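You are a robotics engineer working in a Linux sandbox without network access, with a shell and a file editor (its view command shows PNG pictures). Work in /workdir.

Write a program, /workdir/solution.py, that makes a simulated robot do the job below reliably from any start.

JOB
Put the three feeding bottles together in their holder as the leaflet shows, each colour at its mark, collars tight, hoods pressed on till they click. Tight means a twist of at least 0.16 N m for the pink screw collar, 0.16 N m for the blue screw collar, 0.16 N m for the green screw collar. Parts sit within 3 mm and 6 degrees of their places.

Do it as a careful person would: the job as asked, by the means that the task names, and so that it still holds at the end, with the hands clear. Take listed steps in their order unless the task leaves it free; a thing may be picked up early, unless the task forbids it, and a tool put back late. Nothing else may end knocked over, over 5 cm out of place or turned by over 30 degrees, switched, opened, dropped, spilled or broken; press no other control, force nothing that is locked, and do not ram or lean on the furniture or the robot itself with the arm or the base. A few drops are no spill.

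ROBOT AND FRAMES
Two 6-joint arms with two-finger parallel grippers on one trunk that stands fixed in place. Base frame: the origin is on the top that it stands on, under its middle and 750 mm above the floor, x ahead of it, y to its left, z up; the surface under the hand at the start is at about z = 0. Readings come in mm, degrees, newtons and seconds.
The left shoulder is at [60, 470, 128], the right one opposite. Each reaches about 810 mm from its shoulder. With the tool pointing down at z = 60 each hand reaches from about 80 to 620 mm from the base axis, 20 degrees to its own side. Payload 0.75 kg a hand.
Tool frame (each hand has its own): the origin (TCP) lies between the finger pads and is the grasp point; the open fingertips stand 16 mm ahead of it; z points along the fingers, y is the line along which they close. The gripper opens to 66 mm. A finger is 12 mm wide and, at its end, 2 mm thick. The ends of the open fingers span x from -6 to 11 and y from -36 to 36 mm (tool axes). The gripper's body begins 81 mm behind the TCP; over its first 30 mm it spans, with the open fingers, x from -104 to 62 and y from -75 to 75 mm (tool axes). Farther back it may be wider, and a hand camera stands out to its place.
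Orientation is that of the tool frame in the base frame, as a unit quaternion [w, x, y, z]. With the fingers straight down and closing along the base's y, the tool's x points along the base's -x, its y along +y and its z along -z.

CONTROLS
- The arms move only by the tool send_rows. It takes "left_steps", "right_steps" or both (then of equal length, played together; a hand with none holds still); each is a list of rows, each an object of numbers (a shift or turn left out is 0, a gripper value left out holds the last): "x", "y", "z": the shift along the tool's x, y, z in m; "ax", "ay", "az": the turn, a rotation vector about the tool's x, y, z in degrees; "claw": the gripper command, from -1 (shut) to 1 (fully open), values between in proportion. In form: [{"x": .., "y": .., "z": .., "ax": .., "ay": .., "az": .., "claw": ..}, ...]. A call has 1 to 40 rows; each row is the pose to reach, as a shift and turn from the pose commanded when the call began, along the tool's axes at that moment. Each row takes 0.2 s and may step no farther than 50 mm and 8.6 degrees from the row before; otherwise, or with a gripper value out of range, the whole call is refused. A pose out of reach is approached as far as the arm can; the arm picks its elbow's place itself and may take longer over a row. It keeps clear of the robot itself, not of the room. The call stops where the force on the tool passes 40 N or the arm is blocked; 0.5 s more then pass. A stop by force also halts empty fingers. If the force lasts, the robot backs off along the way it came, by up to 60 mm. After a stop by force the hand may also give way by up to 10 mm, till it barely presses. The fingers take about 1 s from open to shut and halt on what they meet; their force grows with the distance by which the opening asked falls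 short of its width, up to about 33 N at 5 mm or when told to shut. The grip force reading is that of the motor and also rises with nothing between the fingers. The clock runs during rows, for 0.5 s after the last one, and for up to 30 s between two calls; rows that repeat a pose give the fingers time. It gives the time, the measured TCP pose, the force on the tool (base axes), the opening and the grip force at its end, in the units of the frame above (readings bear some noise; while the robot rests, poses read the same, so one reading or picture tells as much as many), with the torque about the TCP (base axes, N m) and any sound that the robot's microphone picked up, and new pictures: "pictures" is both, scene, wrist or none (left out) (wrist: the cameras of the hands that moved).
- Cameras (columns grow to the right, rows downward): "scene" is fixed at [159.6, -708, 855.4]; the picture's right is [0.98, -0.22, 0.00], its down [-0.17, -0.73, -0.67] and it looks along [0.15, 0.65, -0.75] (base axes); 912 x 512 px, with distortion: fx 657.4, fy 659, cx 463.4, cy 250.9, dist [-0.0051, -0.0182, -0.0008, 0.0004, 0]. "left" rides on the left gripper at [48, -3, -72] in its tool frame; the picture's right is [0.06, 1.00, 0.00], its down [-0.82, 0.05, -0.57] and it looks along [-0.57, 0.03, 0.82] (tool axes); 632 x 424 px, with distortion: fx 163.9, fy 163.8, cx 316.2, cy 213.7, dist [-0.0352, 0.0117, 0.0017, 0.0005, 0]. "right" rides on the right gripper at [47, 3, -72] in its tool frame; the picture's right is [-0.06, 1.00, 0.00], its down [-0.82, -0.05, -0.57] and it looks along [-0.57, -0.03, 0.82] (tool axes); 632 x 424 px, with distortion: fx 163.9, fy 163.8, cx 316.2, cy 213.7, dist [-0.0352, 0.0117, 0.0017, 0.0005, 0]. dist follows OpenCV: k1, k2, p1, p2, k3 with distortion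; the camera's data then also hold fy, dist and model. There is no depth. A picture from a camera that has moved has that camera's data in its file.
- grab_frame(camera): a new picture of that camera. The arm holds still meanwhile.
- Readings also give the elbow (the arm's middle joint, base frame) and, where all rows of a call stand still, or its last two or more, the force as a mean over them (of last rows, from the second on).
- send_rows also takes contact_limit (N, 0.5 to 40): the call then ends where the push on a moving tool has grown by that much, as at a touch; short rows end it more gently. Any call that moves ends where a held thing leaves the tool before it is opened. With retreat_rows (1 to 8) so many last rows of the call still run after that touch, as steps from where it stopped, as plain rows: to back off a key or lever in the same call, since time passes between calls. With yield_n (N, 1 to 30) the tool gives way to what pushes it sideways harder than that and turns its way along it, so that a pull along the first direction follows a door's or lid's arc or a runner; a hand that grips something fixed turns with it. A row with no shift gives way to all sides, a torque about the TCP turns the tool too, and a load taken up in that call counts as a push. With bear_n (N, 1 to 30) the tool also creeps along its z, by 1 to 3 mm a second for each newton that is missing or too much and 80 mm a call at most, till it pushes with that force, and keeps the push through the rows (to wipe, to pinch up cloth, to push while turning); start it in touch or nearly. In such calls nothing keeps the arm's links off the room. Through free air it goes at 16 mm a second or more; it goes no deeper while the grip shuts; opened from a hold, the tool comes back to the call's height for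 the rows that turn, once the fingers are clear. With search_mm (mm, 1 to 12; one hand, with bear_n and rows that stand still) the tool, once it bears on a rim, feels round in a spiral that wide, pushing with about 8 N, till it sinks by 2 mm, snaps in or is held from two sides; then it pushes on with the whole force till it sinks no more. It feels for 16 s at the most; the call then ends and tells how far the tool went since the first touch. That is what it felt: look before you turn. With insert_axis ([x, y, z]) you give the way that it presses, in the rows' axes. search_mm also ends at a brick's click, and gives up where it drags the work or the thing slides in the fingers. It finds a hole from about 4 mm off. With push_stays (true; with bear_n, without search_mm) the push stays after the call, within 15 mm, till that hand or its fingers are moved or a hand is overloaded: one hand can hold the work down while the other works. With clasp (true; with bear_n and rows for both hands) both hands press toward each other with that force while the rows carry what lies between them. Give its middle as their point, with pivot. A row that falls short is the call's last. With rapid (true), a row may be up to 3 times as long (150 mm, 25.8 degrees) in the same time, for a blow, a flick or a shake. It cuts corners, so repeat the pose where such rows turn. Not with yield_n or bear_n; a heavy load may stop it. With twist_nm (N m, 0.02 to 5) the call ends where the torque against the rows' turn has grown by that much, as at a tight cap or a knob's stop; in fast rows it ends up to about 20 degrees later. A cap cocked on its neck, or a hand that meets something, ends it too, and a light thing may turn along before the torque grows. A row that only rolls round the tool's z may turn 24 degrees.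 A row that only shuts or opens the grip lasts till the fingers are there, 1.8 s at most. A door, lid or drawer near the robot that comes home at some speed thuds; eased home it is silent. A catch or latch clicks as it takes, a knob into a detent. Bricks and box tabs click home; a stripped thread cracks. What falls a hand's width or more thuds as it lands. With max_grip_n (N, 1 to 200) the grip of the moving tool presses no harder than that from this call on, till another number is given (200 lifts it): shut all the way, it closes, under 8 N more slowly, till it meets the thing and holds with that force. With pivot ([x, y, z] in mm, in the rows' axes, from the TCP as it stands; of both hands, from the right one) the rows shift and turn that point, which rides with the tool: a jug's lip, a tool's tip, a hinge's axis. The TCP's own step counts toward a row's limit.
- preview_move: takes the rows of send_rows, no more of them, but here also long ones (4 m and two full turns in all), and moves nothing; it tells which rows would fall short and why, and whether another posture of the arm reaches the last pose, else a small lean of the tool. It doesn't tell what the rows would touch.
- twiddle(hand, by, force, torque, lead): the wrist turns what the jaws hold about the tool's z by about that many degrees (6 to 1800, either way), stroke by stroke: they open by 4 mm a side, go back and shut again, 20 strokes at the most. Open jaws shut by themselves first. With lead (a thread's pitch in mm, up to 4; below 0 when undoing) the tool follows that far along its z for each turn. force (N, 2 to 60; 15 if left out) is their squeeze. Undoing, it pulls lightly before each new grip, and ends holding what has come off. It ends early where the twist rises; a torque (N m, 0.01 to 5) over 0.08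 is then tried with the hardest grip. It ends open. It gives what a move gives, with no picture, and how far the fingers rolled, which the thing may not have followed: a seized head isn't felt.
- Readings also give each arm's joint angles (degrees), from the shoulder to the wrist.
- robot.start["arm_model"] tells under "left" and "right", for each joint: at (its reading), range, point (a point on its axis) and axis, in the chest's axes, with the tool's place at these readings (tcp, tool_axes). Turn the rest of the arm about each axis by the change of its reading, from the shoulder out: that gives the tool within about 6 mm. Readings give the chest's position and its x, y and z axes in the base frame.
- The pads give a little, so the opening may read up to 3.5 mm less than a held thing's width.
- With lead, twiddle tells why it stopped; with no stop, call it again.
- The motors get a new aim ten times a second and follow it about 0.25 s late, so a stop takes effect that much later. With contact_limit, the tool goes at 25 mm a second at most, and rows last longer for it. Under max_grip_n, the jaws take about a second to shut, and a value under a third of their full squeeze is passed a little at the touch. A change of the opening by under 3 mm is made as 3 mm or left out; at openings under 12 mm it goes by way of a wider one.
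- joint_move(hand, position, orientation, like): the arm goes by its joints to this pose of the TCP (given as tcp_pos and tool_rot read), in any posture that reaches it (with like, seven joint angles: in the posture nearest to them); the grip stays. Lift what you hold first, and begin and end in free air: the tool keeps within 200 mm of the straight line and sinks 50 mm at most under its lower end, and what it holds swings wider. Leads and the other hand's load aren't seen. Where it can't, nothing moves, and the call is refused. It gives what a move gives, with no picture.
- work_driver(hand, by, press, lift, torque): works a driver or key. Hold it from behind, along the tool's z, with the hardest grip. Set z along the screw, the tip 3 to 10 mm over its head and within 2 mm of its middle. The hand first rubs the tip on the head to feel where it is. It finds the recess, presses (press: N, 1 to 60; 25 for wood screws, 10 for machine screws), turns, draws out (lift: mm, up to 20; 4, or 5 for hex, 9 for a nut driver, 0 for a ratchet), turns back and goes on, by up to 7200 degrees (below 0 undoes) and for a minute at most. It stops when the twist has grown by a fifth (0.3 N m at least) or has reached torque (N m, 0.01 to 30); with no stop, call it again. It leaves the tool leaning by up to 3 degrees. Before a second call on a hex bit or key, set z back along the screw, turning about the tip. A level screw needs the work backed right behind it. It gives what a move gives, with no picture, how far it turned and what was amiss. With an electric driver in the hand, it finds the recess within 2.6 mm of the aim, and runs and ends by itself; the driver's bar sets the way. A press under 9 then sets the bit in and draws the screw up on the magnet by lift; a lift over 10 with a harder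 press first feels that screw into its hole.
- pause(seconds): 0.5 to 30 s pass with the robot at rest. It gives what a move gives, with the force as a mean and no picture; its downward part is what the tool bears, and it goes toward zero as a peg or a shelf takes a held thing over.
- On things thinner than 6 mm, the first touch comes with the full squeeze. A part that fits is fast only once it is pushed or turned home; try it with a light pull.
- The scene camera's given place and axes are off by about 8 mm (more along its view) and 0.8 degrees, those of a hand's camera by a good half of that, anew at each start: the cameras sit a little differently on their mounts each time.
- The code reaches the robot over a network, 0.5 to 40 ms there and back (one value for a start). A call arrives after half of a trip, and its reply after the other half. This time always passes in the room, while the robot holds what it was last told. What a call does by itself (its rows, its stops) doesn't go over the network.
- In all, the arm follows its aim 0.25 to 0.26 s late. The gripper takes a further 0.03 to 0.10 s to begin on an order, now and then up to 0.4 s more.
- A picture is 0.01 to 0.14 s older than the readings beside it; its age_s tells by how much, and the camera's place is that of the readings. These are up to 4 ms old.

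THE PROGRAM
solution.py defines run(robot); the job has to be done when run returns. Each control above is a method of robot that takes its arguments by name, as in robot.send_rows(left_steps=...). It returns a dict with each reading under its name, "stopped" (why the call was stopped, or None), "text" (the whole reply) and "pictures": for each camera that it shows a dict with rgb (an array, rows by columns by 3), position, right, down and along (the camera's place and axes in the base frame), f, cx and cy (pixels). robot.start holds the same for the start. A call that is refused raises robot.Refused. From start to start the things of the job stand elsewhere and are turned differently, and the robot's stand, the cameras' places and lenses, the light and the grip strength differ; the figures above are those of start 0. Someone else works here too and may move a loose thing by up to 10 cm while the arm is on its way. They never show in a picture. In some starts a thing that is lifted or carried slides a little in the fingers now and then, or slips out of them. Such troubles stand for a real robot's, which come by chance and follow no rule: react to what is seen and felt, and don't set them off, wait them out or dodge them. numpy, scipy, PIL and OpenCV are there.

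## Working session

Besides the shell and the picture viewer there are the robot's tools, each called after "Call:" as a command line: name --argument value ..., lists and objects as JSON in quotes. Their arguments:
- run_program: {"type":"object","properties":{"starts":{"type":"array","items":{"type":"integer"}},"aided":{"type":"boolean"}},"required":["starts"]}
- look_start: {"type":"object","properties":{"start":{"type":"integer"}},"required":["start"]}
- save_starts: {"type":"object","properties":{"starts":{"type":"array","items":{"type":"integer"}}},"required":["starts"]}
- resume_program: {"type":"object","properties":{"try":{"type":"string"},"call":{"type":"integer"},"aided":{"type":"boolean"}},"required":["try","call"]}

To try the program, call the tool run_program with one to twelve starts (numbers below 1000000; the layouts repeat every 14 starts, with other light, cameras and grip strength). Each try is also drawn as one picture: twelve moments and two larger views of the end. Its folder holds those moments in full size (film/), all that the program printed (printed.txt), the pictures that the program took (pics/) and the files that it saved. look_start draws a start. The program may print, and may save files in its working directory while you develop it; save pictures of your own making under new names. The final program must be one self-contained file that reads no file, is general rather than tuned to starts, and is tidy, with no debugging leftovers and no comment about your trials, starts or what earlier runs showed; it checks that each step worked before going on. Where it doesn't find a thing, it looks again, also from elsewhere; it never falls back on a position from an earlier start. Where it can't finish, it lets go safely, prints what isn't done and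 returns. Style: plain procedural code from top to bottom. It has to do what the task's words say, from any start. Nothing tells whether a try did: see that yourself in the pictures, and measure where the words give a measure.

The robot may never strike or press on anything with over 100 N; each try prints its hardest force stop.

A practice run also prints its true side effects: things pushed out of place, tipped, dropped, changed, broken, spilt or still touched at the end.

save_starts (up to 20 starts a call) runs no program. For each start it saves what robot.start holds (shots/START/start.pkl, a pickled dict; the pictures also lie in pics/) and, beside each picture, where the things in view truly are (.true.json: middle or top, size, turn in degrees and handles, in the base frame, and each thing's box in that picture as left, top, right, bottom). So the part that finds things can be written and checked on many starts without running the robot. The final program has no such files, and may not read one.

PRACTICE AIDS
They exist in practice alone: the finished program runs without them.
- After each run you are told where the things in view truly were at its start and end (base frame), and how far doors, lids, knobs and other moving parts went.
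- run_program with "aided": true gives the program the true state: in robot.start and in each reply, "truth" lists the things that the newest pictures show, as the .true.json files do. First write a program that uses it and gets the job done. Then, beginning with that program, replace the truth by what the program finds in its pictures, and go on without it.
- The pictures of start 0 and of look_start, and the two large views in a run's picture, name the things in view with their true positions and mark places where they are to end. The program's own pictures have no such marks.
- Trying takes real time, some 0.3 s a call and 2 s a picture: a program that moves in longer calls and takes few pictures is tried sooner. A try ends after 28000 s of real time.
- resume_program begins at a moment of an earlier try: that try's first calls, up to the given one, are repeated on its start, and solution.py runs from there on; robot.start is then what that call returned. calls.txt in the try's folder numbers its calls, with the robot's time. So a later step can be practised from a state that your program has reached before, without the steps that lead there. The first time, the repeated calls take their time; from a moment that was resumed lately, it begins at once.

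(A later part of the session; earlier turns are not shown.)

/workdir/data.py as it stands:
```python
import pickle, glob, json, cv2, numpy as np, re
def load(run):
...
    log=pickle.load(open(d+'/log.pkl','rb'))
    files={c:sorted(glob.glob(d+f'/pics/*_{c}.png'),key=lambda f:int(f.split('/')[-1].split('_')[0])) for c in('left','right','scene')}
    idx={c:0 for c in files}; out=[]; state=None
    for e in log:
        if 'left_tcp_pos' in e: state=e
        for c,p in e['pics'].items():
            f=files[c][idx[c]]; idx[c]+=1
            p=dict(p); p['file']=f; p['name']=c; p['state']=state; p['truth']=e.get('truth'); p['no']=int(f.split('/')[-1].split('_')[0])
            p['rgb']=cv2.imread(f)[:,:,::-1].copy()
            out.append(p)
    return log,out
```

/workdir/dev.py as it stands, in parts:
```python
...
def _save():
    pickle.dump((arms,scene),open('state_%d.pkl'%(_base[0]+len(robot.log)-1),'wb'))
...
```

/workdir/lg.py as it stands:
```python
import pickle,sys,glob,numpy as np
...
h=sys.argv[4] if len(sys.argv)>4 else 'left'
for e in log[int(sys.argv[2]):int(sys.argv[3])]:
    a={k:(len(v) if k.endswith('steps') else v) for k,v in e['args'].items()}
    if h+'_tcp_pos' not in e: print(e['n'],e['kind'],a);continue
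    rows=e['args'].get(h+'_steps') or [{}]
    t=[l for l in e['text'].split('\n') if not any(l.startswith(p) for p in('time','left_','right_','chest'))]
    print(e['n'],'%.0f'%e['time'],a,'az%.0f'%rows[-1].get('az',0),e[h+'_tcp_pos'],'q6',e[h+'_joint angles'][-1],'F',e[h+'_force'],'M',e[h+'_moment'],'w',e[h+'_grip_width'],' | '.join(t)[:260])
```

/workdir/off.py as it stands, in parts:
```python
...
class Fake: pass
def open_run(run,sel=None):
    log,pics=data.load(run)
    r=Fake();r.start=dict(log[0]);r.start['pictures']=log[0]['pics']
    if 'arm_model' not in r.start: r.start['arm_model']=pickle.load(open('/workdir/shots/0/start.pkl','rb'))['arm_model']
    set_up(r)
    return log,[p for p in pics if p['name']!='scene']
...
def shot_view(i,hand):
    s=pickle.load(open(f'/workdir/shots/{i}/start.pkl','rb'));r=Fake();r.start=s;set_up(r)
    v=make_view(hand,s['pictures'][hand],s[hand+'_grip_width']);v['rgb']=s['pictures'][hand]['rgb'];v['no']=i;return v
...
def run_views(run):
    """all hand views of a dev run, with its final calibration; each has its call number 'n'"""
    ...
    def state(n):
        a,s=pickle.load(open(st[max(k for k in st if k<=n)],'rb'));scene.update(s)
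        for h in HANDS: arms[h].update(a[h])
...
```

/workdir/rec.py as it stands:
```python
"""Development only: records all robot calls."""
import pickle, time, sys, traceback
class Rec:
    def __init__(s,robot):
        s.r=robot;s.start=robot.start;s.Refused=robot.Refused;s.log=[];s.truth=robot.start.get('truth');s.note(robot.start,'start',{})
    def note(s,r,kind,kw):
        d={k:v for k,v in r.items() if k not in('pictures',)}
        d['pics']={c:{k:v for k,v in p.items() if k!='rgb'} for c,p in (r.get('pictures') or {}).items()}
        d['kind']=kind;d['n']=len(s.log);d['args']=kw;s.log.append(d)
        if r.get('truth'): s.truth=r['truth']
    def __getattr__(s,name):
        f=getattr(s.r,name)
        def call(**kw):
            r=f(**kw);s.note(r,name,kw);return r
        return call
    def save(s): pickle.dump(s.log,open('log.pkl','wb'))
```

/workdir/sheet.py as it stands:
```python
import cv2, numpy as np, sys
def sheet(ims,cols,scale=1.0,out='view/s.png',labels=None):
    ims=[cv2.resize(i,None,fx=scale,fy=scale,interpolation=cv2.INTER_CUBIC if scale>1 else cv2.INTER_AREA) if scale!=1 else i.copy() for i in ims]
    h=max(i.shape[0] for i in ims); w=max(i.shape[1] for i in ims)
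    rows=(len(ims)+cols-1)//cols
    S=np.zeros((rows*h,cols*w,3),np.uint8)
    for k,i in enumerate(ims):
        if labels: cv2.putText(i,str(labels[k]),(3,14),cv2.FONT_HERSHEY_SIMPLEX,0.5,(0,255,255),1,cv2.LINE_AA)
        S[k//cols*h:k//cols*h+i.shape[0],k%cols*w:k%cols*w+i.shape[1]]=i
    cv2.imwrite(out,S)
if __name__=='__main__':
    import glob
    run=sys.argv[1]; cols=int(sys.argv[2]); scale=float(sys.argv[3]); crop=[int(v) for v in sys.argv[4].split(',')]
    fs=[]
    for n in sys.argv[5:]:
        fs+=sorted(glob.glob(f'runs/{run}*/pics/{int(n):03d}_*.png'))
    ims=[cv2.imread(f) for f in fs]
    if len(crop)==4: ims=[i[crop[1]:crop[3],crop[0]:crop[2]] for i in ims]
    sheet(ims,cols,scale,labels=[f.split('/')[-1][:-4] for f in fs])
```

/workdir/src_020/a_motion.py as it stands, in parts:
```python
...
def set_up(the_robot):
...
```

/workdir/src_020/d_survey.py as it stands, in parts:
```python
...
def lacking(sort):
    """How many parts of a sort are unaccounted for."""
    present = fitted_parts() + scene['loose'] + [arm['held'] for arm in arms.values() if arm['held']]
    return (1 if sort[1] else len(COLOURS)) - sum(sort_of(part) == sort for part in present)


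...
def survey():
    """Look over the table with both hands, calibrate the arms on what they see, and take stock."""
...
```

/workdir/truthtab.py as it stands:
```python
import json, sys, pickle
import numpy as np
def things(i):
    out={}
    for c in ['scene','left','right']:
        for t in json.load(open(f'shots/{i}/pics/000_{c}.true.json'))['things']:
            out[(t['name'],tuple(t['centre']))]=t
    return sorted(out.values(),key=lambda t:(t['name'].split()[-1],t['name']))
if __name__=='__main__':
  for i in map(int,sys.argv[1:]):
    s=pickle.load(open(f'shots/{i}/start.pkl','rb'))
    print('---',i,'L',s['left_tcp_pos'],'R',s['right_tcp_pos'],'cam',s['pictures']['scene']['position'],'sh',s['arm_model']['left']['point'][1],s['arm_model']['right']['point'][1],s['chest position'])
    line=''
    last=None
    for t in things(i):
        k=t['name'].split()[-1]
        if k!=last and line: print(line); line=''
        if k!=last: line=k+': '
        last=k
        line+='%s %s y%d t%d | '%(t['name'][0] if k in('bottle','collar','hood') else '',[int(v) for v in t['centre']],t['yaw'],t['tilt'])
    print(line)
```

```bash
cd /workdir; sed -i "s#glob.glob(f'/workdir/runs/{run}\*')\[0\]#sorted(glob.glob(f'/workdir/runs/{run}*'))[0]#" off.py data.py; sed -i "s#glob.glob('runs/%s\*'%sys.argv\[1\])\[0\]#sorted(glob.glob('runs/%s*'%sys.argv[1]))[0]#" lg.py; grep -n "glob.glob" off.py data.py lg.py; cp -r src src_020; python3 lg.py 020_start4 580 594 right | cut -c1-260
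```

```text
off.py:3:for _f in sorted(glob.glob('/workdir/src/*.py')): exec(compile(open(_f).read(),_f,'exec'))
off.py:65:    d=sorted(glob.glob(f'/workdir/runs/{run}*'))[0]
off.py:67:    st={int(f.split('_')[-1][:-4]):f for f in glob.glob(d+'/state_*.pkl')}
data.py:3:    d=sorted(glob.glob(f'/workdir/runs/{run}*'))[0]
data.py:5:    files={c:sorted(glob.glob(d+f'/pics/*_{c}.png'),key=lambda f:int(f.split('/')[-1].split('_')[0])) for c in('left','right','scene')}
lg.py:2:log=pickle.load(open(sorted(glob.glob('runs/%s*'%sys.argv[1]))[0]+'/log.pkl','rb'))
580 959 {'right_steps': 7} az0 [406.6, -91.8, 84.7] q6 -77.4 F [0.1, 0.5, -4.5] M [0.1, -0.16, 0.04] w 48.0 right joints allow a turn about the tool's z of: [250.0, -90.0]
581 grab_frame {'camera': 'right'}
582 962 {'right_steps': 5} az0 [407.8, -90.4, 178.7] q6 -79.4 F [-5.9, -7.9, -3.2] M [0.14, -0.06, -0.01] w 48.0 right joints allow a turn about the tool's z of: [250.0, -90.0]
583 964 {'right_steps': 8} az-8 [198.7, -7.4, 174.6] q6 -60.9 F [-2.2, -7.2, -2.9] M [0.12, -0.07, 0.04] w 48.0 right joints allow a turn about the tool's z of: [230.0, -110.0]
584 966 {'right_steps': 6} az-0 [206.3, -6.6, 81.0] q6 -59.4 F [-0.3, 1.1, 10.1] M [0.66, -0.26, -0.01] w 48.0 right joints allow a turn about the tool's z of: [230.0, -110.0]
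585 grab_frame {'camera': 'right'}
586 967 {'right_steps': 4} az-0 [230.7, -34.0, 74.3] q6 -62.3 F [0.9, 4.2, 10.7] M [0.65, -0.37, 0.01] w 48.0 right joints allow a turn about the tool's z of: [230.0, -110.0]
587 968 {'right_steps': 3} az-1 [233.1, -32.8, 74.1] q6 -61.2 F [-1.5, -9.9, 22.3] M [1.98, -0.73, -0.12] w 48.0 right joints allow a turn about the tool's z of: [230.0, -110.0]
588 969 {'right_steps': 3} az-2 [235.1, -33.1, 73.3] q6 -61.2 F [-0.1, -8.7, 30.5] M [2.3, -0.94, -0.16] w 48.0 right joints allow a turn about the tool's z of: [240.0, -110.0]
589 970 {'right_steps': 3} az-2 [236.4, -33.5, 72.5] q6 -61.2 F [-0.3, -10.0, 38.2] M [2.96, -1.14, -0.28] w 48.0 right joints allow a turn about the tool's z of: [240.0, -110.0]
590 971 {'right_steps': 10, 'contact_limit': 9} az-2 [237.2, -33.0, 72.9] q6 -61.2 F [-1.5, -2.9, 2.6] M [0.53, -0.25, 0.04] w 48.0 right joints allow a turn about the tool's z of: [230.0, -110.0] | stops so far: 1, the hardest at 41 N | stopped in row 2 (righ
591 972 {'left_steps': 2} az0 [237.1, -32.9, 73.2] q6 -61.2 F [-1.1, -1.8, 1.9] M [0.49, -0.22, 0.03] w 48.0 left joints allow a turn about the tool's z of: [190.0, -160.0] | stops so far: 1, the hardest at 41 N
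592 973 {'right_steps': 2} az0 [237.1, -32.9, 73.4] q6 -61.2 F [-1.1, -1.9, 2.0] M [0.38, -0.19, 0.06] w 48.0 right joints allow a turn about the tool's z of: [230.0, -110.0] | stops so far: 1, the hardest at 41 N
593 974 {'right_steps': 5} az0 [237.2, -33.1, 118.1] q6 -61.9 F [-0.6, 0.2, -2.7] M [0.1, -0.09, -0.01] w 48.0 right joints allow a turn about the tool's z of: [230.0, -110.0] | stops so far: 1, the hardest at 41 N
```

```bash
cd /workdir; grep -v "   found" runs/020_start11/trace.txt | sed -n 1,75p | cut -c1-170
```

```text
[39 87s] left [ 1.   0.3  0.  -2.8 -1.7  1.8] [-2.1 -1.3 -1.5 -0.7  0.2 -0.5]
[39 87s] right [-0.1  0.1 -0.4  0.8 -0.7  5.4] [-4.7  2.8 -1.6 -0.6  0.2 -0.5]
[39 87s] TAKE left blue bottle [374.7 371.8  62.9] t0.6 s0.76/1.00 a0 h0.2 tries2 TRUE [370, 370, 64] t0 y-90
[42 124s]    look [ 0.4 -0.8  1.   0.  -0.  -0. ] blue bottle [375.1 371.   63.9] t0.6 s0.81/1.00 ERR [ 5.1  1.  -0.1] t1/0
[44 128s]    ease 1 True [-1.2  0.2  1.9] [0.2, 0.4, 1.5] 
[47 132s]    ease 1 True [-1.   0.1  0. ] [-0.2, -0.5, 2.6] 
[48 133s]    grip 38.1 17.7
[50 135s]    held [-0.9  0.3 -2.4 -0.4 -0.2  0. ] s0.78/0.84 ERR [5.3 1.8 0.7] t0/0 w38.1
[50 135s] SET blue
[54 142s]    held [-2.1  0.3 -2.7 -0.8 -5.5  0. ] s0.75/0.84 ERR [3.1 0.3 4.3] t6/1 w38.1
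[54 142s]    holder [-0.5 -0.4 -0.   0.  -0.   0.1] s0.87/0.66
[57 146s]    ease 2 False [-1.9 -1.8 15.5] [1.4, -0.7, 0.3] STOP
[58 147s] TROUBLE the bottle does not go onto its place
[61 151s] SET blue
[63 152s]    held [ 0.3  0.5 -2.  -1.5 -1.1 -0.1] s0.78/0.83 ERR [ 1.6 -0.9  5.7] t2/8 w37.9
[63 152s]    holder [-0.3  0.   0.   0.   0.  -0. ] s0.85/0.69
[67 157s]    ease 2 False [ 0.4 -0.6 17.8] [-1.9, 1.9, -1.2] STOP
[68 158s] TROUBLE the bottle does not go onto its place
[71 162s] ASIDE left
[75 167s]    held [ 0.3  0.8 -1.2 -1.  -0.9 -0.1] s0.66/0.84 ERR [ 4.6 -3.1  4.6] t2/9 w37.9
[77 171s]    ease 1 True [-0.3  0.1  0.7] [0.2, 0.1, 1.5] 
[79 173s]    ease 2 False [1.3 1.3 8.6] [0.9, -1.5, 2.3] STOP
[82 176s] TROUBLE the blue bottle is not where it was
[85 179s] TAKE left pink bottle [342.6 450.   62.3] t0.6 s0.74/1.00 a0 h0.2 tries2 TRUE [338, 448, 64] t0 y-77
[87 182s]    look [ 0.8 -1.1  1.3  0.4 -0.4 -0. ] pink bottle [343.4 448.9  63.6] t0.5 s0.75/1.00 ERR [ 5.4  0.9 -0.4] t0/0
[89 186s]    ease 1 True [ 0.2 -0.2  0.2] [0.2, -0.9, 2.2] 
[90 187s]    ease 1 True [-0.6 -0.2 -0.2] [-0.2, 0.1, 3.0] 
[91 189s]    grip 38.9 18.5
[93 191s]    held [ 0.2  0.4 -0.9 -0.4  0.2  0. ] s0.79/0.84 ERR [ 5.9  0.8 -0.7] t0/0 w38.9
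[93 191s] SET pink
[97 196s]    held [-0.6  0.3 -0.5 -0.9 -1.4  0. ] s0.67/0.84 ERR [4.3 1.1 1.4] t1/0 w38.9
[97 196s]    holder [ 0.6 -0.1  0.   0.   0.  -0. ] s0.86/0.47
[99 200s]    ease 1 True [0.9 1.1 2.8] [0.3, -1.4, 1.7] 
[102 203s]    settle 3 [-0.2  0.4 -0.6] [0.1 0.1 0.2]
[103 204s]    ease 1 True [-0.5 -0.1  3.2] [-1.2, 1.7, -2.0] STOP
[108 211s]    seated pink bottle 2 [-0.7  0.9  2.6 -0.  -0.8  0. ] s0.79/0.77 TRUE [243, 274, 67] t0 y-100
[108 211s] TAKE left green bottle [374.5 522.   62.1] t0.6 s0.72/1.00 a0 h0.3 tries2 TRUE [370, 520, 64] t0 y-90
[110 216s]    look [ 1.2 -0.8  1.6  0.3  0.1 -0. ] green bottle [375.7 521.2  63.6] t0.7 s0.82/1.00 ERR [ 5.7  1.2 -0.4] t1/0
[113 221s]    ease 1 True [-0.   0.1  0.7] [0.3, 0.2, 2.0] 
[114 222s]    ease 1 True [-0.6  0.1  0.4] [0.8, 0.9, 3.2] 
[115 224s]    grip 37.9 18.1
[117 226s]    held [ 0.3 -0.5 -0.3  0.1 -0.   0. ] s0.79/0.85 ERR [5.7 1.9 0.1] t0/0 w37.9
[117 226s] SET green
[121 233s]    held [ 0.6  0.1 -0.6  0.1  0.3  0. ] s0.75/0.85 ERR [4.7 2.5 3.4] t1/1 w37.9
[121 233s]    holder [-1.3  0.7  0.   0.  -0.   0.4] s0.88/0.65
[124 237s]    ease 1 True [-0.2  0.5  2.7] [0.0, -0.5, 1.1] 
[127 241s]    ease 2 False [ 0.9 -0.3  4.1] [-0.4, 1.4, -1.4] STOP
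[132 248s]    seated green bottle 2 [ 0.7 -0.7  2.8 -0.4  0.2  0. ] s0.83/0.76 TRUE [244, 109, 67] t0 y171
[132 248s] TAKE left blue bottle [389.7 380.   63.6] t0.8 s0.88/1.00 a6 h0.4 tries2 TRUE [385, 379, 64] t0 y-156
[134 252s]    look [ 0.   0.1  0.1 -0.5 -0.   0. ] blue bottle [389.8 380.1  63.8] t0.9 s0.81/1.00 ERR [ 4.8  1.1 -0.2] t1/0
[136 256s]    ease 1 True [-0.  -0.3  2.8] [0.8, 0.2, 1.9] 
[138 259s]    ease 1 True [-0.7 -0.2 -0.9] [-0.4, -1.0, 1.9] 
[139 260s]    grip 38.2 17.5
[141 262s]    held [ 0.3  0.1 -1.  -0.4 -0.7 -0. ] s0.80/0.84 ERR [ 4.6  1.6 -0.7] t1/0 w38.2
[141 262s] SET blue
[145 269s]    held [ 0.   0.4 -0.3 -0.2 -0.4 -0. ] s0.79/0.86 ERR [4.1 0.3 2.2] t0/1 w38.2
[145 269s]    holder [ 0.3 -0.7  0.  -0.  -0.  -0. ] s0.89/0.47
[148 274s]    ease 1 True [ 0.3 -0.   0.9] [1.3, -0.9, 1.8] 
[149 275s]    ease 1 True [ 0.9 -0.2  3.3] [0.9, -0.3, 1.9] STOP
[154 282s]    seated blue bottle 2 [ 1.6  0.9  2.  -0.4 -0.9  0. ] s0.79/1.00 TRUE [244, 193, 67] t0 y-122
[154 282s] TAKE left tube [252.8 489.7  45.5] t1.3 s0.77/1.00 a0 h0.3 tries2 TRUE [248, 488, 45] t0 y-151
[157 287s]    look [ 1.5  0.3 -0.6  0.3 -1.2 -0. ] tube [254.3 490.1  44.8] t0.2 s0.80/1.00 ERR [ 6.3  2.1 -0.2] t0/0
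[159 291s]    ease 1 True [-1.4  0.6  0.3] [0.0, 0.3, 3.0] 
[163 296s]    settle 4 [ 0.5  0.1 -0.8] [-0.   0.1 -0.1]
[164 297s]    ease 1 True [-0.7  0.3  1.4] [0.6, -0.6, 3.2] 
[165 298s]    grip 14.7 13.6
[167 300s]    held [ 0.3 -0.   1.1  0.3  0.7  0. ] s0.82/0.66 ERR [6.3 2.2 0. ] t0/0 w14.7
[167 300s] SET pink
[170 304s]    held [ 0.  -0.2 -0.  -0.  -0.2 -0. ] s0.89/0.66 ERR [5.6 1.8 0.9] t0/1 w14.7
[170 304s]    holder [ 0.8  1.1  0.   0.  -0.   0.1] s0.87/0.62
[170 304s]    seated pink bottle 1 [ 0.1  0.1  0.3 -0.1  0.1  0. ] s0.82/1.00 
[173 310s]    ease 1 True [-1.9  0.6  0.3] [-0.6, -0.5, 1.7] 
[176 314s]    ease 1 True [ 0.7 -0.7  2.3] [-0.9, 0.2, 8.3] 
[181 321s]    seated tube 2 [ 0.1 -0.1  2.2 -0.2  0.5  0. ] s0.77/1.00 TRUE [243, 274, 100] t0 y164
[181 321s] TAKE left tube [160.5 351.3  14. ] t75.3 s0.84/1.00 a36 h0.4 tries2 TRUE [156, 350, 13] t76 y59
```

```bash
cd /workdir; head -24 runs/020_start13/trace.txt | cut -c1-170; python3 truthtab.py 13
```

```text
[39 88s]    found green hood [405.8 -20.2  28.7] t0.5 s0.88/1.00 0.92 TRUE [405, -20, 29] t0 y-90
[39 88s]    found blue hood [ 405.5 -169.5   29.3] t1.1 s0.87/1.00 0.89 TRUE [405, -170, 29] t0 y-90
[39 88s]    found green bottle [333.1 547.1  64.3] t0.3 s0.77/1.00 0.84 TRUE [331, 549, 64] t0 y-66
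[39 88s]    found green collar [316.4 -95.1  21.5] t0.4 s0.82/1.00 0.82 TRUE [315, -95, 21] t0 y-90
[39 88s]    found pink hood [405.4 -95.   29. ] t0.4 s0.82/1.00 0.81 TRUE [405, -95, 29] t0 y-90
[39 88s]    found blue collar [316.5 -20.5  21.6] t0.7 s0.81/1.00 0.77 TRUE [315, -20, 21] t0 y-90
[39 88s]    found pink collar [ 299.4 -181.5   22.2] t0.3 s0.80/1.00 0.77 TRUE [298, -182, 21] t0 y0
[39 88s]    found pink bottle [371.8 443.8  63.7] t0.3 s0.69/1.00 0.76 TRUE [370, 445, 64] t0 y-90
[39 88s]    found teat [ 216.9 -217.4   26.3] t18.0 s0.80/1.00 0.79 TRUE [215, -218, 25] t20 y81
[39 88s]    found teat [ 241.8 -110.8   27.4] t0.3 s0.79/1.00 0.73 TRUE [240, -111, 28] t0 y106
[39 88s]    found blue bottle [371.1 369.5  56.9] t179.2 s0.62/1.00 0.74 TRUE [370, 370, 64] t0 y-90
[39 88s]    found teat [233.7 -20.4  27.4] t0.1 s0.58/1.00 0.60 TRUE [232, -20, 28] t0 y-90
[39 88s] left [-0.2  0.2 -0.1  1.1 -0.9  3.8] [-2.1  2.7 -3.3 -0.4  0.4 -0.5]
[39 88s] right [-1.   0.1 -0.3  2.   0.5 -3.2] [ 2.8 -5.6 -6.7 -0.6  0.2 -0.2]
[39 88s] SEARCH [('tube', None)] [280.   0.   0.]
[52 148s]    found tube [229.5 339.8  47. ] t0.4 s0.63/1.00 0.65 TRUE [227, 342, 45] t0 y102
[52 148s]    found tube [291.2 340.8  45.9] t0.7 s0.61/1.00 0.61 TRUE [289, 343, 45] t0 y17
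[91 251s]    found tube [194.3 432.9  46.4] t0.6 s0.67/1.00 0.66 TRUE [192, 435, 45] t0 y103
[91 251s] TAKE left green bottle [334.  547.3  64.4] t0.3 s0.77/1.00 a0 h0.2 tries2 TRUE [331, 549, 64] t0 y-66
[93 255s]    look [ 0.6  0.3 -0.3  0.5 -0.  -0. ] green bottle [334.5 547.5  64.1] t0.3 s0.84/1.00 ERR [ 3.5 -1.5  0.1] t0/0
[95 258s]    ease 1 True [ 0.8 -0.6  0.7] [0.1, -0.4, 2.1] 
[98 262s]    ease 1 True [-0.3 -0.3 -0.9] [-0.2, -0.1, 2.6] 
[99 263s]    grip 38.9 18.8
[101 265s]    held [-0.2  0.3 -1.7  0.1  0.6  0. ] s0.60/0.84 ERR [ 3.6 -1.6  0.1] t1/0 w38.9
--- 13 L [337.8, 100.7, 214.7] R [395.8, -470.8, 208.2] cam [  74.5 -547.1  944.8] sh [60.0, 470.0, 0.0] [60.0, -470.0, 0.0] [0.2, 0.0, 128.1]
bottle: b [370, 370, 64] y-90 t0 | g [331, 549, 64] y-66 t0 | p [370, 445, 64] y-90 t0 | 
collar: b [315, -20, 21] y-90 t0 | g [315, -95, 21] y-90 t0 | p [298, -182, 21] y0 t0 | 
holder:  [276, 178, 17] y-90 t0 | 
hood: b [405, -170, 29] y-90 t0 | g [405, -20, 29] y-90 t0 | p [405, -95, 29] y-90 t0 | 
teat:  [232, -20, 28] y-90 t0 |  [240, -111, 28] y106 t0 |  [215, -218, 25] y81 t20 | 
tube:  [289, 343, 45] y17 t0 |  [227, 342, 45] y102 t0 |  [192, 435, 45] y103 t0 | 
```

```bash
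cd /workdir; cat > t10.py <<'EOF'
exec(open("off.py").read())
V=run_views('020_start11')
ims=[]
for n in (50,54,63,75):
    V.state(n+1 if n==50 else n)
    v=V[n]
    ims.append(cv2.resize(v['rgb'][:,:,::-1],None,fx=1.3,fy=1.3))
cv2.imwrite('view/a.png',np.vstack([np.hstack(ims[:2]),np.hstack(ims[2:])]))
V=run_views('020_start13')
print(V.calls[:30])
ims=[cv2.resize((np.clip(V[n]['image'],0,1)*255).astype(np.uint8)[:,:,::-1],None,fx=1.3,fy=1.3) for n in V.calls[8:12]]
cv2.imwrite('view/b.png',np.vstack([np.hstack(ims[:2]),np.hstack(ims[2:])]))
EOF
python3 t10.py
```

```text
[0, 3, 5, 7, 9, 11, 13, 15, 17, 19, 21, 23, 25, 29, 31, 33, 35, 37, 39, 41, 43, 45, 48, 50, 52, 55, 57, 59, 62, 64]
```

View /workdir/view/a.png

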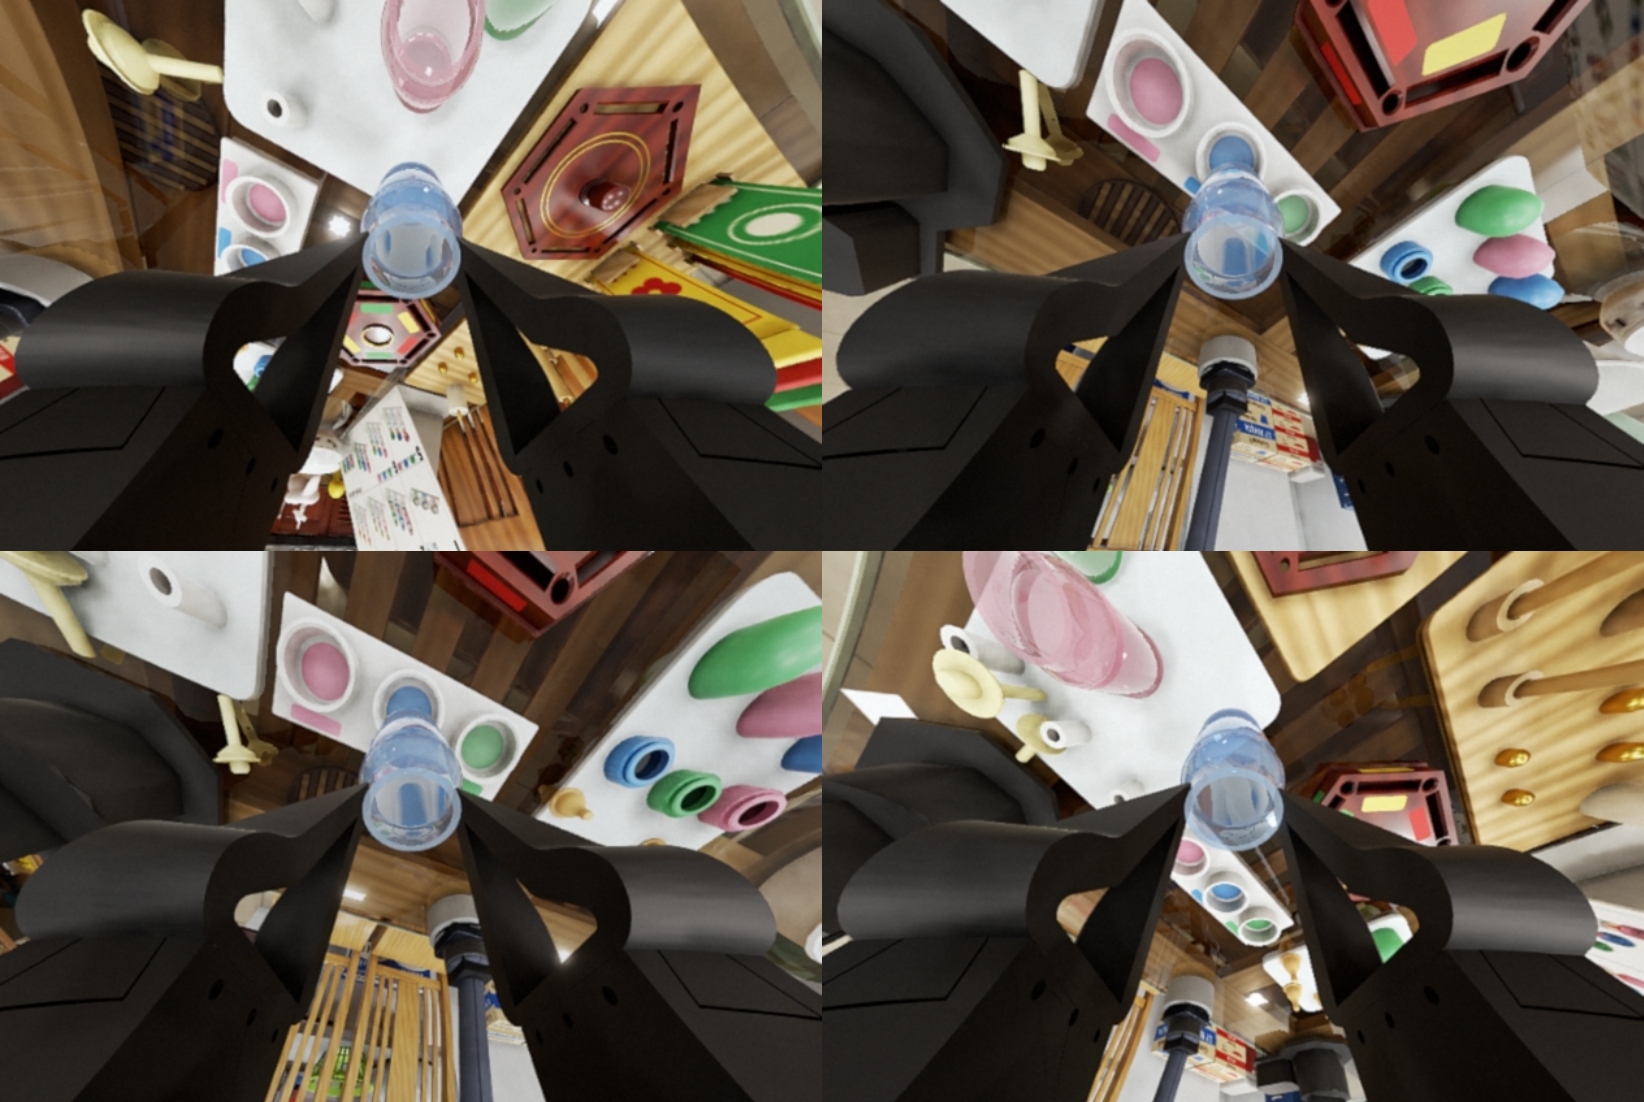

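View /workdir/view/b.png

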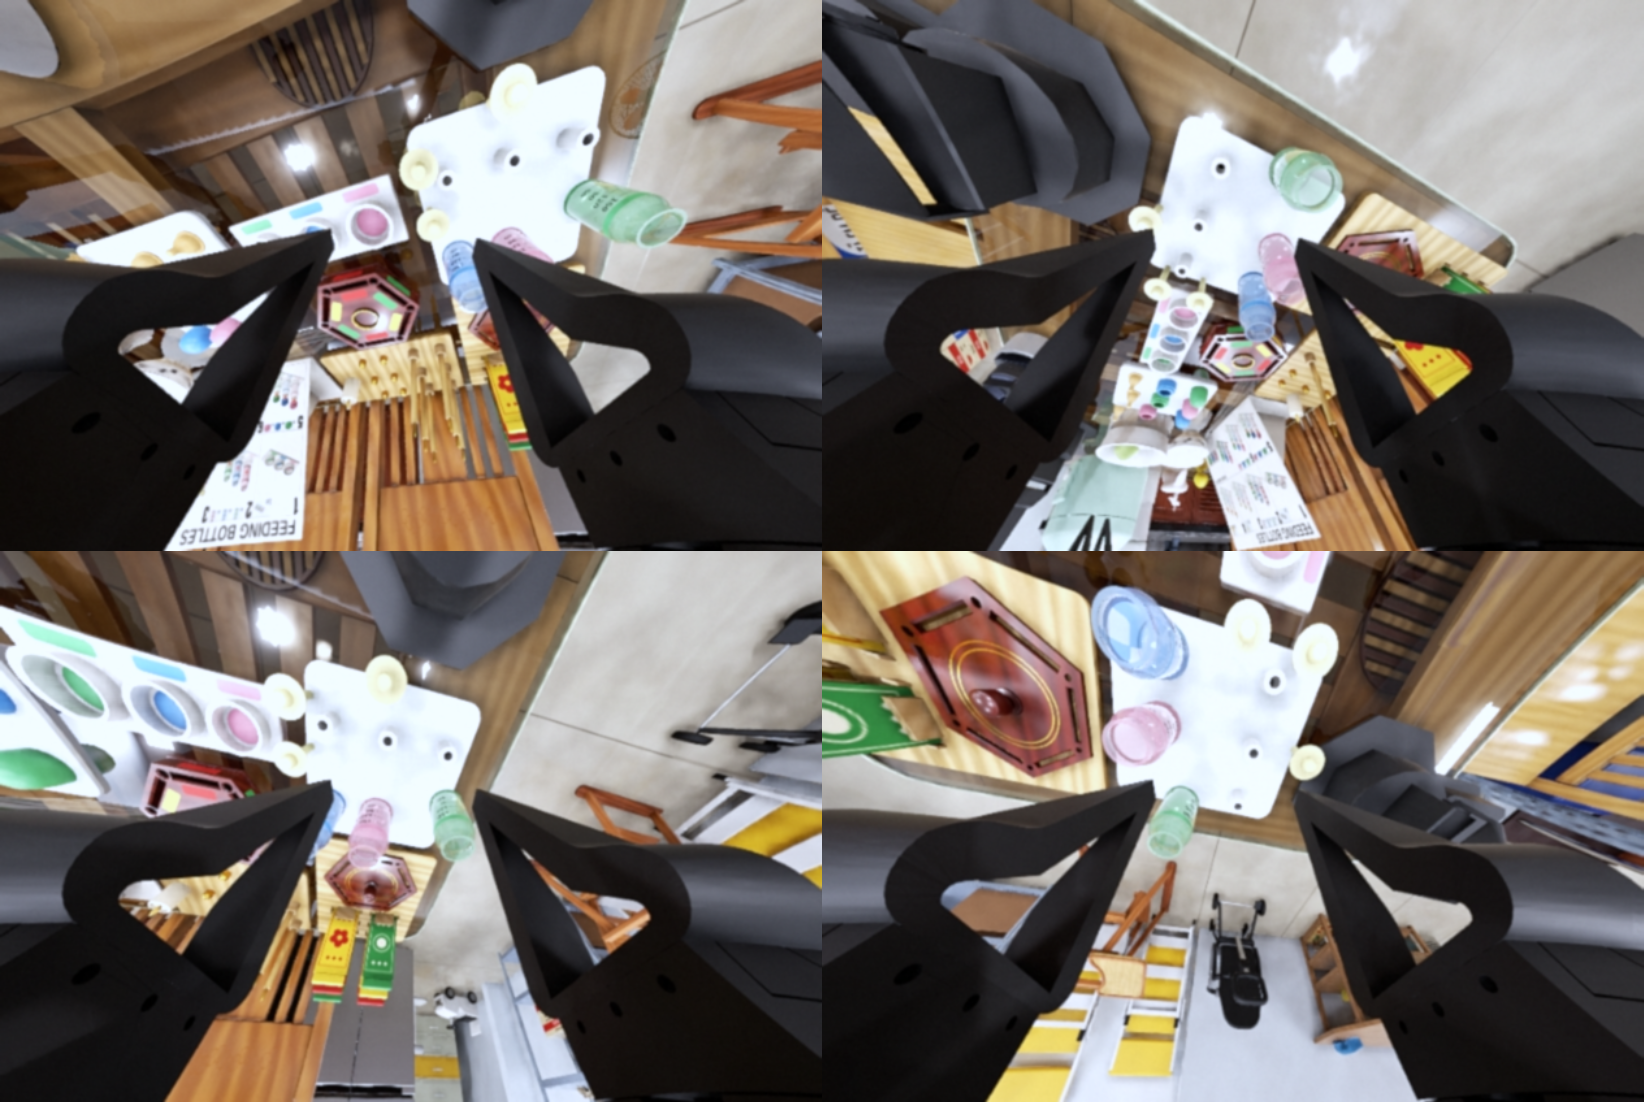

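```bash
cd /workdir; ls shots | sort -n | tr '\n' ' '; ls runs | tr '\n' ' '; du -sh runs shots; df -h . | tail -1; nproc; free -g | head -2
```

```text
0 1 2 3 4 5 6 7 8 9 10 11 12 13 002_start6 003_start6 004_start6 005_start6 006_start6 007_start6 008_start6 009_start6 010_start6 011_start6 012_start11 012_start2 012_start4 013_start3 013_start4 013_start6 014_start3 014_start4 015_start3 015_start4 015_start6 016_start1 016_start3 016_start6 017_start6 018_start0 018_start11 018_start2 018_start5 018_start8 019_start0 020_start1 020_start10 020_start11 020_start12 020_start13 020_start4 020_start7 020_start9 1.9G	runs
62M	shots
/dev/vda        252G  3.4G   78G   5% /
2
               total        used        free      shared  buff/cache   available
Mem:               3           0           3           0           0           3
```

Call:
save_starts --starts '[100,101,102,103,104,105,106,107,108,109,110,111,112,113,114,115,116,117,118,119]'

```text
shots/100: start.pkl, pics/000_scene.true.json, pics/000_right.true.json, pics/000_left.true.json
shots/101: start.pkl, pics/000_scene.true.json, pics/000_right.true.json, pics/000_left.true.json
shots/102: start.pkl, pics/000_scene.true.json, pics/000_right.true.json, pics/000_left.true.json
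shots/103: start.pkl, pics/000_scene.true.json, pics/000_right.true.json, pics/000_left.true.json
shots/104: start.pkl, pics/000_scene.true.json, pics/000_right.true.json, pics/000_left.true.json
shots/105: start.pkl, pics/000_scene.true.json, pics/000_right.true.json, pics/000_left.true.json
shots/106: start.pkl, pics/000_scene.true.json, pics/000_right.true.json, pics/000_left.true.json
shots/107: start.pkl, pics/000_scene.true.json, pics/000_right.true.json, pics/000_left.true.json
shots/108: start.pkl, pics/000_scene.true.json, pics/000_right.true.json, pics/000_left.true.json
shots/109: start.pkl, pics/000_scene.true.json, pics/000_right.true.json, pics/000_left.true.json
shots/110: start.pkl, pics/000_scene.true.json, pics/000_right.true.json, pics/000_left.true.json
shots/111: start.pkl, pics/000_scene.true.json, pics/000_right.true.json, pics/000_left.true.json
shots/112: start.pkl, pics/000_scene.true.json, pics/000_right.true.json, pics/000_left.true.json
shots/113: start.pkl, pics/000_scene.true.json, pics/000_right.true.json, pics/000_left.true.json
shots/114: start.pkl, pics/000_scene.true.json, pics/000_right.true.json, pics/000_left.true.json
shots/115: start.pkl, pics/000_scene.true.json, pics/000_right.true.json, pics/000_left.true.json
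shots/116: start.pkl, pics/000_scene.true.json, pics/000_right.true.json, pics/000_left.true.json
shots/117: start.pkl, pics/000_scene.true.json, pics/000_right.true.json, pics/000_left.true.json
shots/118: start.pkl, pics/000_scene.true.json, pics/000_right.true.json, pics/000_left.true.json
shots/119: start.pkl, pics/000_scene.true.json, pics/000_right.true.json, pics/000_left.true.json
```

Call:
save_starts --starts '[120,121,122,123,124,125,126,127,128,129,130,131,132,133,134,135,136,137,138,139]'

```text
shots/120: start.pkl, pics/000_scene.true.json, pics/000_right.true.json, pics/000_left.true.json
shots/121: start.pkl, pics/000_scene.true.json, pics/000_right.true.json, pics/000_left.true.json
shots/122: start.pkl, pics/000_scene.true.json, pics/000_right.true.json, pics/000_left.true.json
shots/123: start.pkl, pics/000_scene.true.json, pics/000_right.true.json, pics/000_left.true.json
shots/124: start.pkl, pics/000_scene.true.json, pics/000_right.true.json, pics/000_left.true.json
shots/125: start.pkl, pics/000_scene.true.json, pics/000_right.true.json, pics/000_left.true.json
shots/126: start.pkl, pics/000_scene.true.json, pics/000_right.true.json, pics/000_left.true.json
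shots/127: start.pkl, pics/000_scene.true.json, pics/000_right.true.json, pics/000_left.true.json
shots/128: start.pkl, pics/000_scene.true.json, pics/000_right.true.json, pics/000_left.true.json
shots/129: start.pkl, pics/000_scene.true.json, pics/000_right.true.json, pics/000_left.true.json
shots/130: start.pkl, pics/000_scene.true.json, pics/000_right.true.json, pics/000_left.true.json
shots/131: start.pkl, pics/000_scene.true.json, pics/000_right.true.json, pics/000_left.true.json
shots/132: start.pkl, pics/000_scene.true.json, pics/000_right.true.json, pics/000_left.true.json
shots/133: start.pkl, pics/000_scene.true.json, pics/000_right.true.json, pics/000_left.true.json
shots/134: start.pkl, pics/000_scene.true.json, pics/000_right.true.json, pics/000_left.true.json
shots/135: start.pkl, pics/000_scene.true.json, pics/000_right.true.json, pics/000_left.true.json
shots/136: start.pkl, pics/000_scene.true.json, pics/000_right.true.json, pics/000_left.true.json
shots/137: start.pkl, pics/000_scene.true.json, pics/000_right.true.json, pics/000_left.true.json
shots/138: start.pkl, pics/000_scene.true.json, pics/000_right.true.json, pics/000_left.true.json
shots/139: start.pkl, pics/000_scene.true.json, pics/000_right.true.json, pics/000_left.true.json
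```

```bash
cd /workdir; cat > t11.py <<'EOF'
exec(open("off.py").read())
ids=list(range(14))+list(range(100,140));rows=[]
for i in ids:
    s=pickle.load(open(f'shots/{i}/start.pkl','rb'))
    for h in HANDS:
        im=s['pictures'][h]['rgb'].astype(np.float32)/255
        top=im[:230]
        clip=(top.min(2)>0.96).mean();p97=np.percentile(top.min(2),97)
        fing=im[330:400,20:120];noise=(fing-cv2.GaussianBlur(fing,(0,0),2)).std()
        g=im[...,1];sharp=np.percentile(np.abs(cv2.Laplacian(cv2.GaussianBlur(g,(0,0),.5),cv2.CV_32F)),99.5)
        thin=top.reshape(-1,3);pale=thin[(thin.min(1)>.5)&(thin.max(1)<.95)&(np.ptp(thin,axis=1)<.2*thin.max(1))]
        w=np.median(pale/pale.mean(1,keepdims=True),0) if len(pale) else np.ones(3)
        rows.append((i,h,clip,p97,im.mean(),noise*100,sharp,w[0]-w[2],w[1]-1))
for k,name in ((3,'p97'),(2,'clip'),(4,'mean'),(5,'noise'),(6,'sharp'),(7,'warm'),(8,'green')):
    r=sorted(rows,key=lambda x:x[k]);f=lambda x:'%d%s %.2f'%(x[0],x[1][0],x[k])
    print(name,[f(x) for x in r[:6]],'...',f(r[len(r)//2]),'...',[f(x) for x in r[-8:]])
print([ '%.2f'%v for v in [r for r in rows if r[0]==13][0][2:]])
ims=[]
for i in range(100,140):
    s=pickle.load(open(f'shots/{i}/start.pkl','rb'));im=cv2.resize(s['pictures']['left']['rgb'][:280,100:532,::-1],(216,140),interpolation=cv2.INTER_AREA).copy();cv2.putText(im,str(i),(2,134),0,.5,(0,255,255),1);ims.append(im)
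cv2.imwrite('view/a.png',np.vstack([np.hstack(ims[k:k+8]) for k in range(0,40,8)]))
EOF
python3 t11.py
```

```text
p97 ['107l 0.78', '118l 0.78', '136l 0.80', '130r 0.80', '104r 0.80', '127l 0.81'] ... 122l 0.93 ... ['117l 1.00', '120l 1.00', '121l 1.00', '122r 1.00', '127r 1.00', '128l 1.00', '130l 1.00', '135r 1.00']
clip ['0l 0.00', '2r 0.00', '3r 0.00', '4l 0.00', '7r 0.00', '8r 0.00'] ... 103r 0.00 ... ['128l 0.19', '130l 0.20', '105l 0.21', '122r 0.22', '111l 0.22', '121l 0.22', '117l 0.26', '120l 0.30']
mean ['118l 0.31', '107l 0.33', '127l 0.34', '114l 0.34', '101l 0.35', '100l 0.35'] ... 110r 0.42 ... ['135r 0.47', '120r 0.47', '111r 0.47', '121l 0.48', '122r 0.48', '120l 0.49', '127r 0.50', '1r 0.51']
noise ['129l 0.26', '100l 0.31', '126l 0.34', '8l 0.35', '101l 0.36', '108l 0.37'] ... 0r 0.91 ... ['116r 3.13', '6l 3.13', '124r 5.26', '1l 5.41', '138l 5.47', '104l 5.51', '121l 5.88', '105l 6.93']
sharp ['125r 0.12', '139l 0.14', '107l 0.14', '115r 0.14', '8l 0.14', '6r 0.15'] ... 132r 0.28 ... ['116l 0.44', '111r 0.45', '109r 0.46', '137l 0.46', '112l 0.48', '105l 0.48', '128r 0.50', '121r 0.51']
warm ['123r -0.12', '114r -0.09', '126l -0.07', '125l -0.05', '105r -0.05', '107l -0.05'] ... 125r 0.02 ... ['136l 0.10', '111l 0.10', '132r 0.10', '102l 0.10', '131r 0.11', '9r 0.11', '111r 0.12', '128r 0.12']
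green ['105l -0.02', '101r -0.01', '138l -0.01', '104r -0.01', '121l -0.01', '0r -0.01'] ... 121r 0.00 ... ['1r 0.01', '134r 0.01', '127r 0.01', '103r 0.02', '2r 0.02', '5r 0.02', '132r 0.05', '111r 0.06']
['0.15', '1.00', '0.43', '0.39', '0.28', '-0.01', '-0.00']
```

View /workdir/view/a.png

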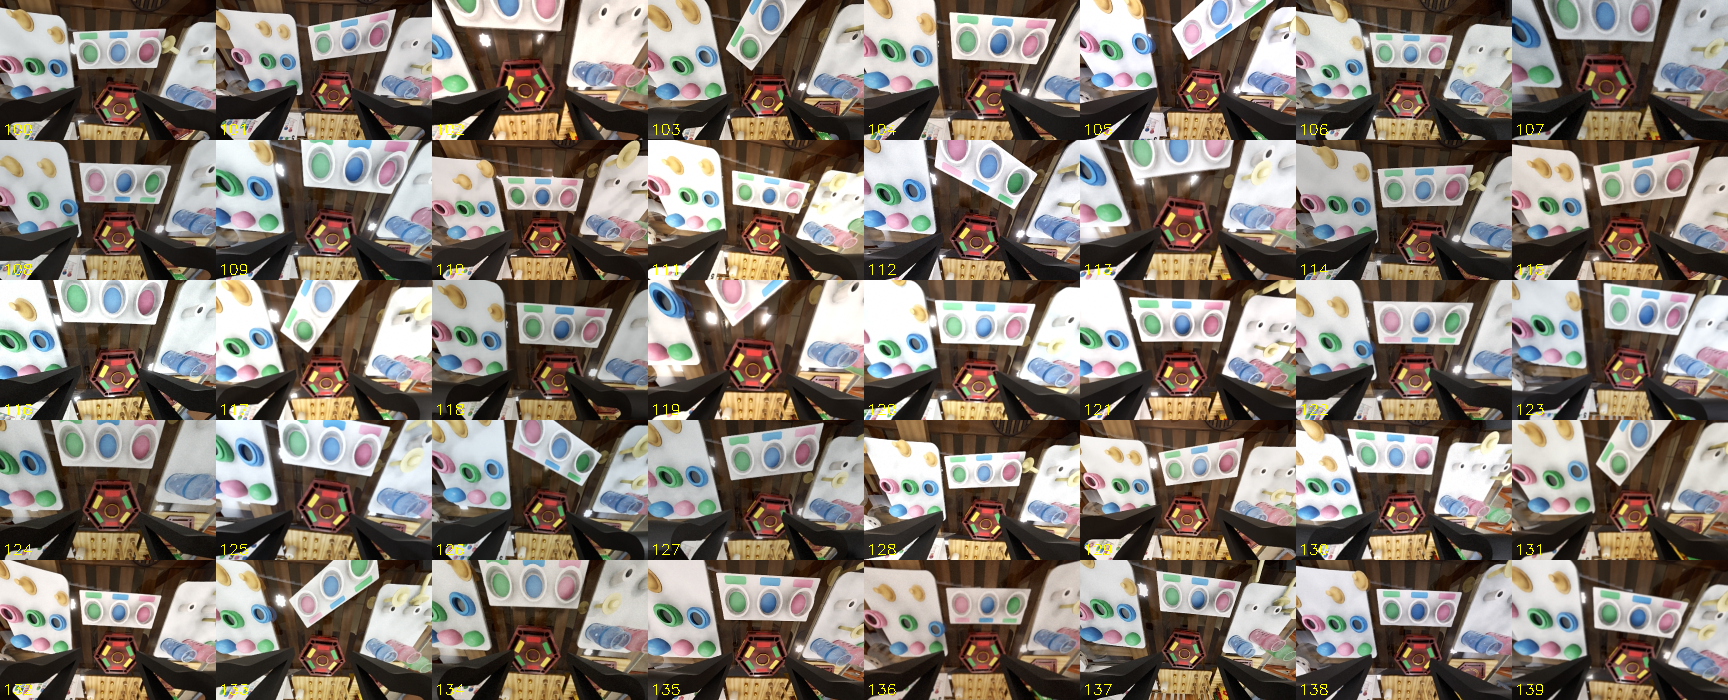

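```bash
cd /workdir; cat > exp3.py <<'EOF'
exec(open('/workdir/dev.py').read())
def _only_survey(r):
    set_up(r);survey();_save()
    print('lacking',[s for s in SORTS if lacking(s)])
_run=_only_survey
EOF
echo "exec(open('/workdir/exp3.py').read())" > solution.py
```

```text
(no output)
```

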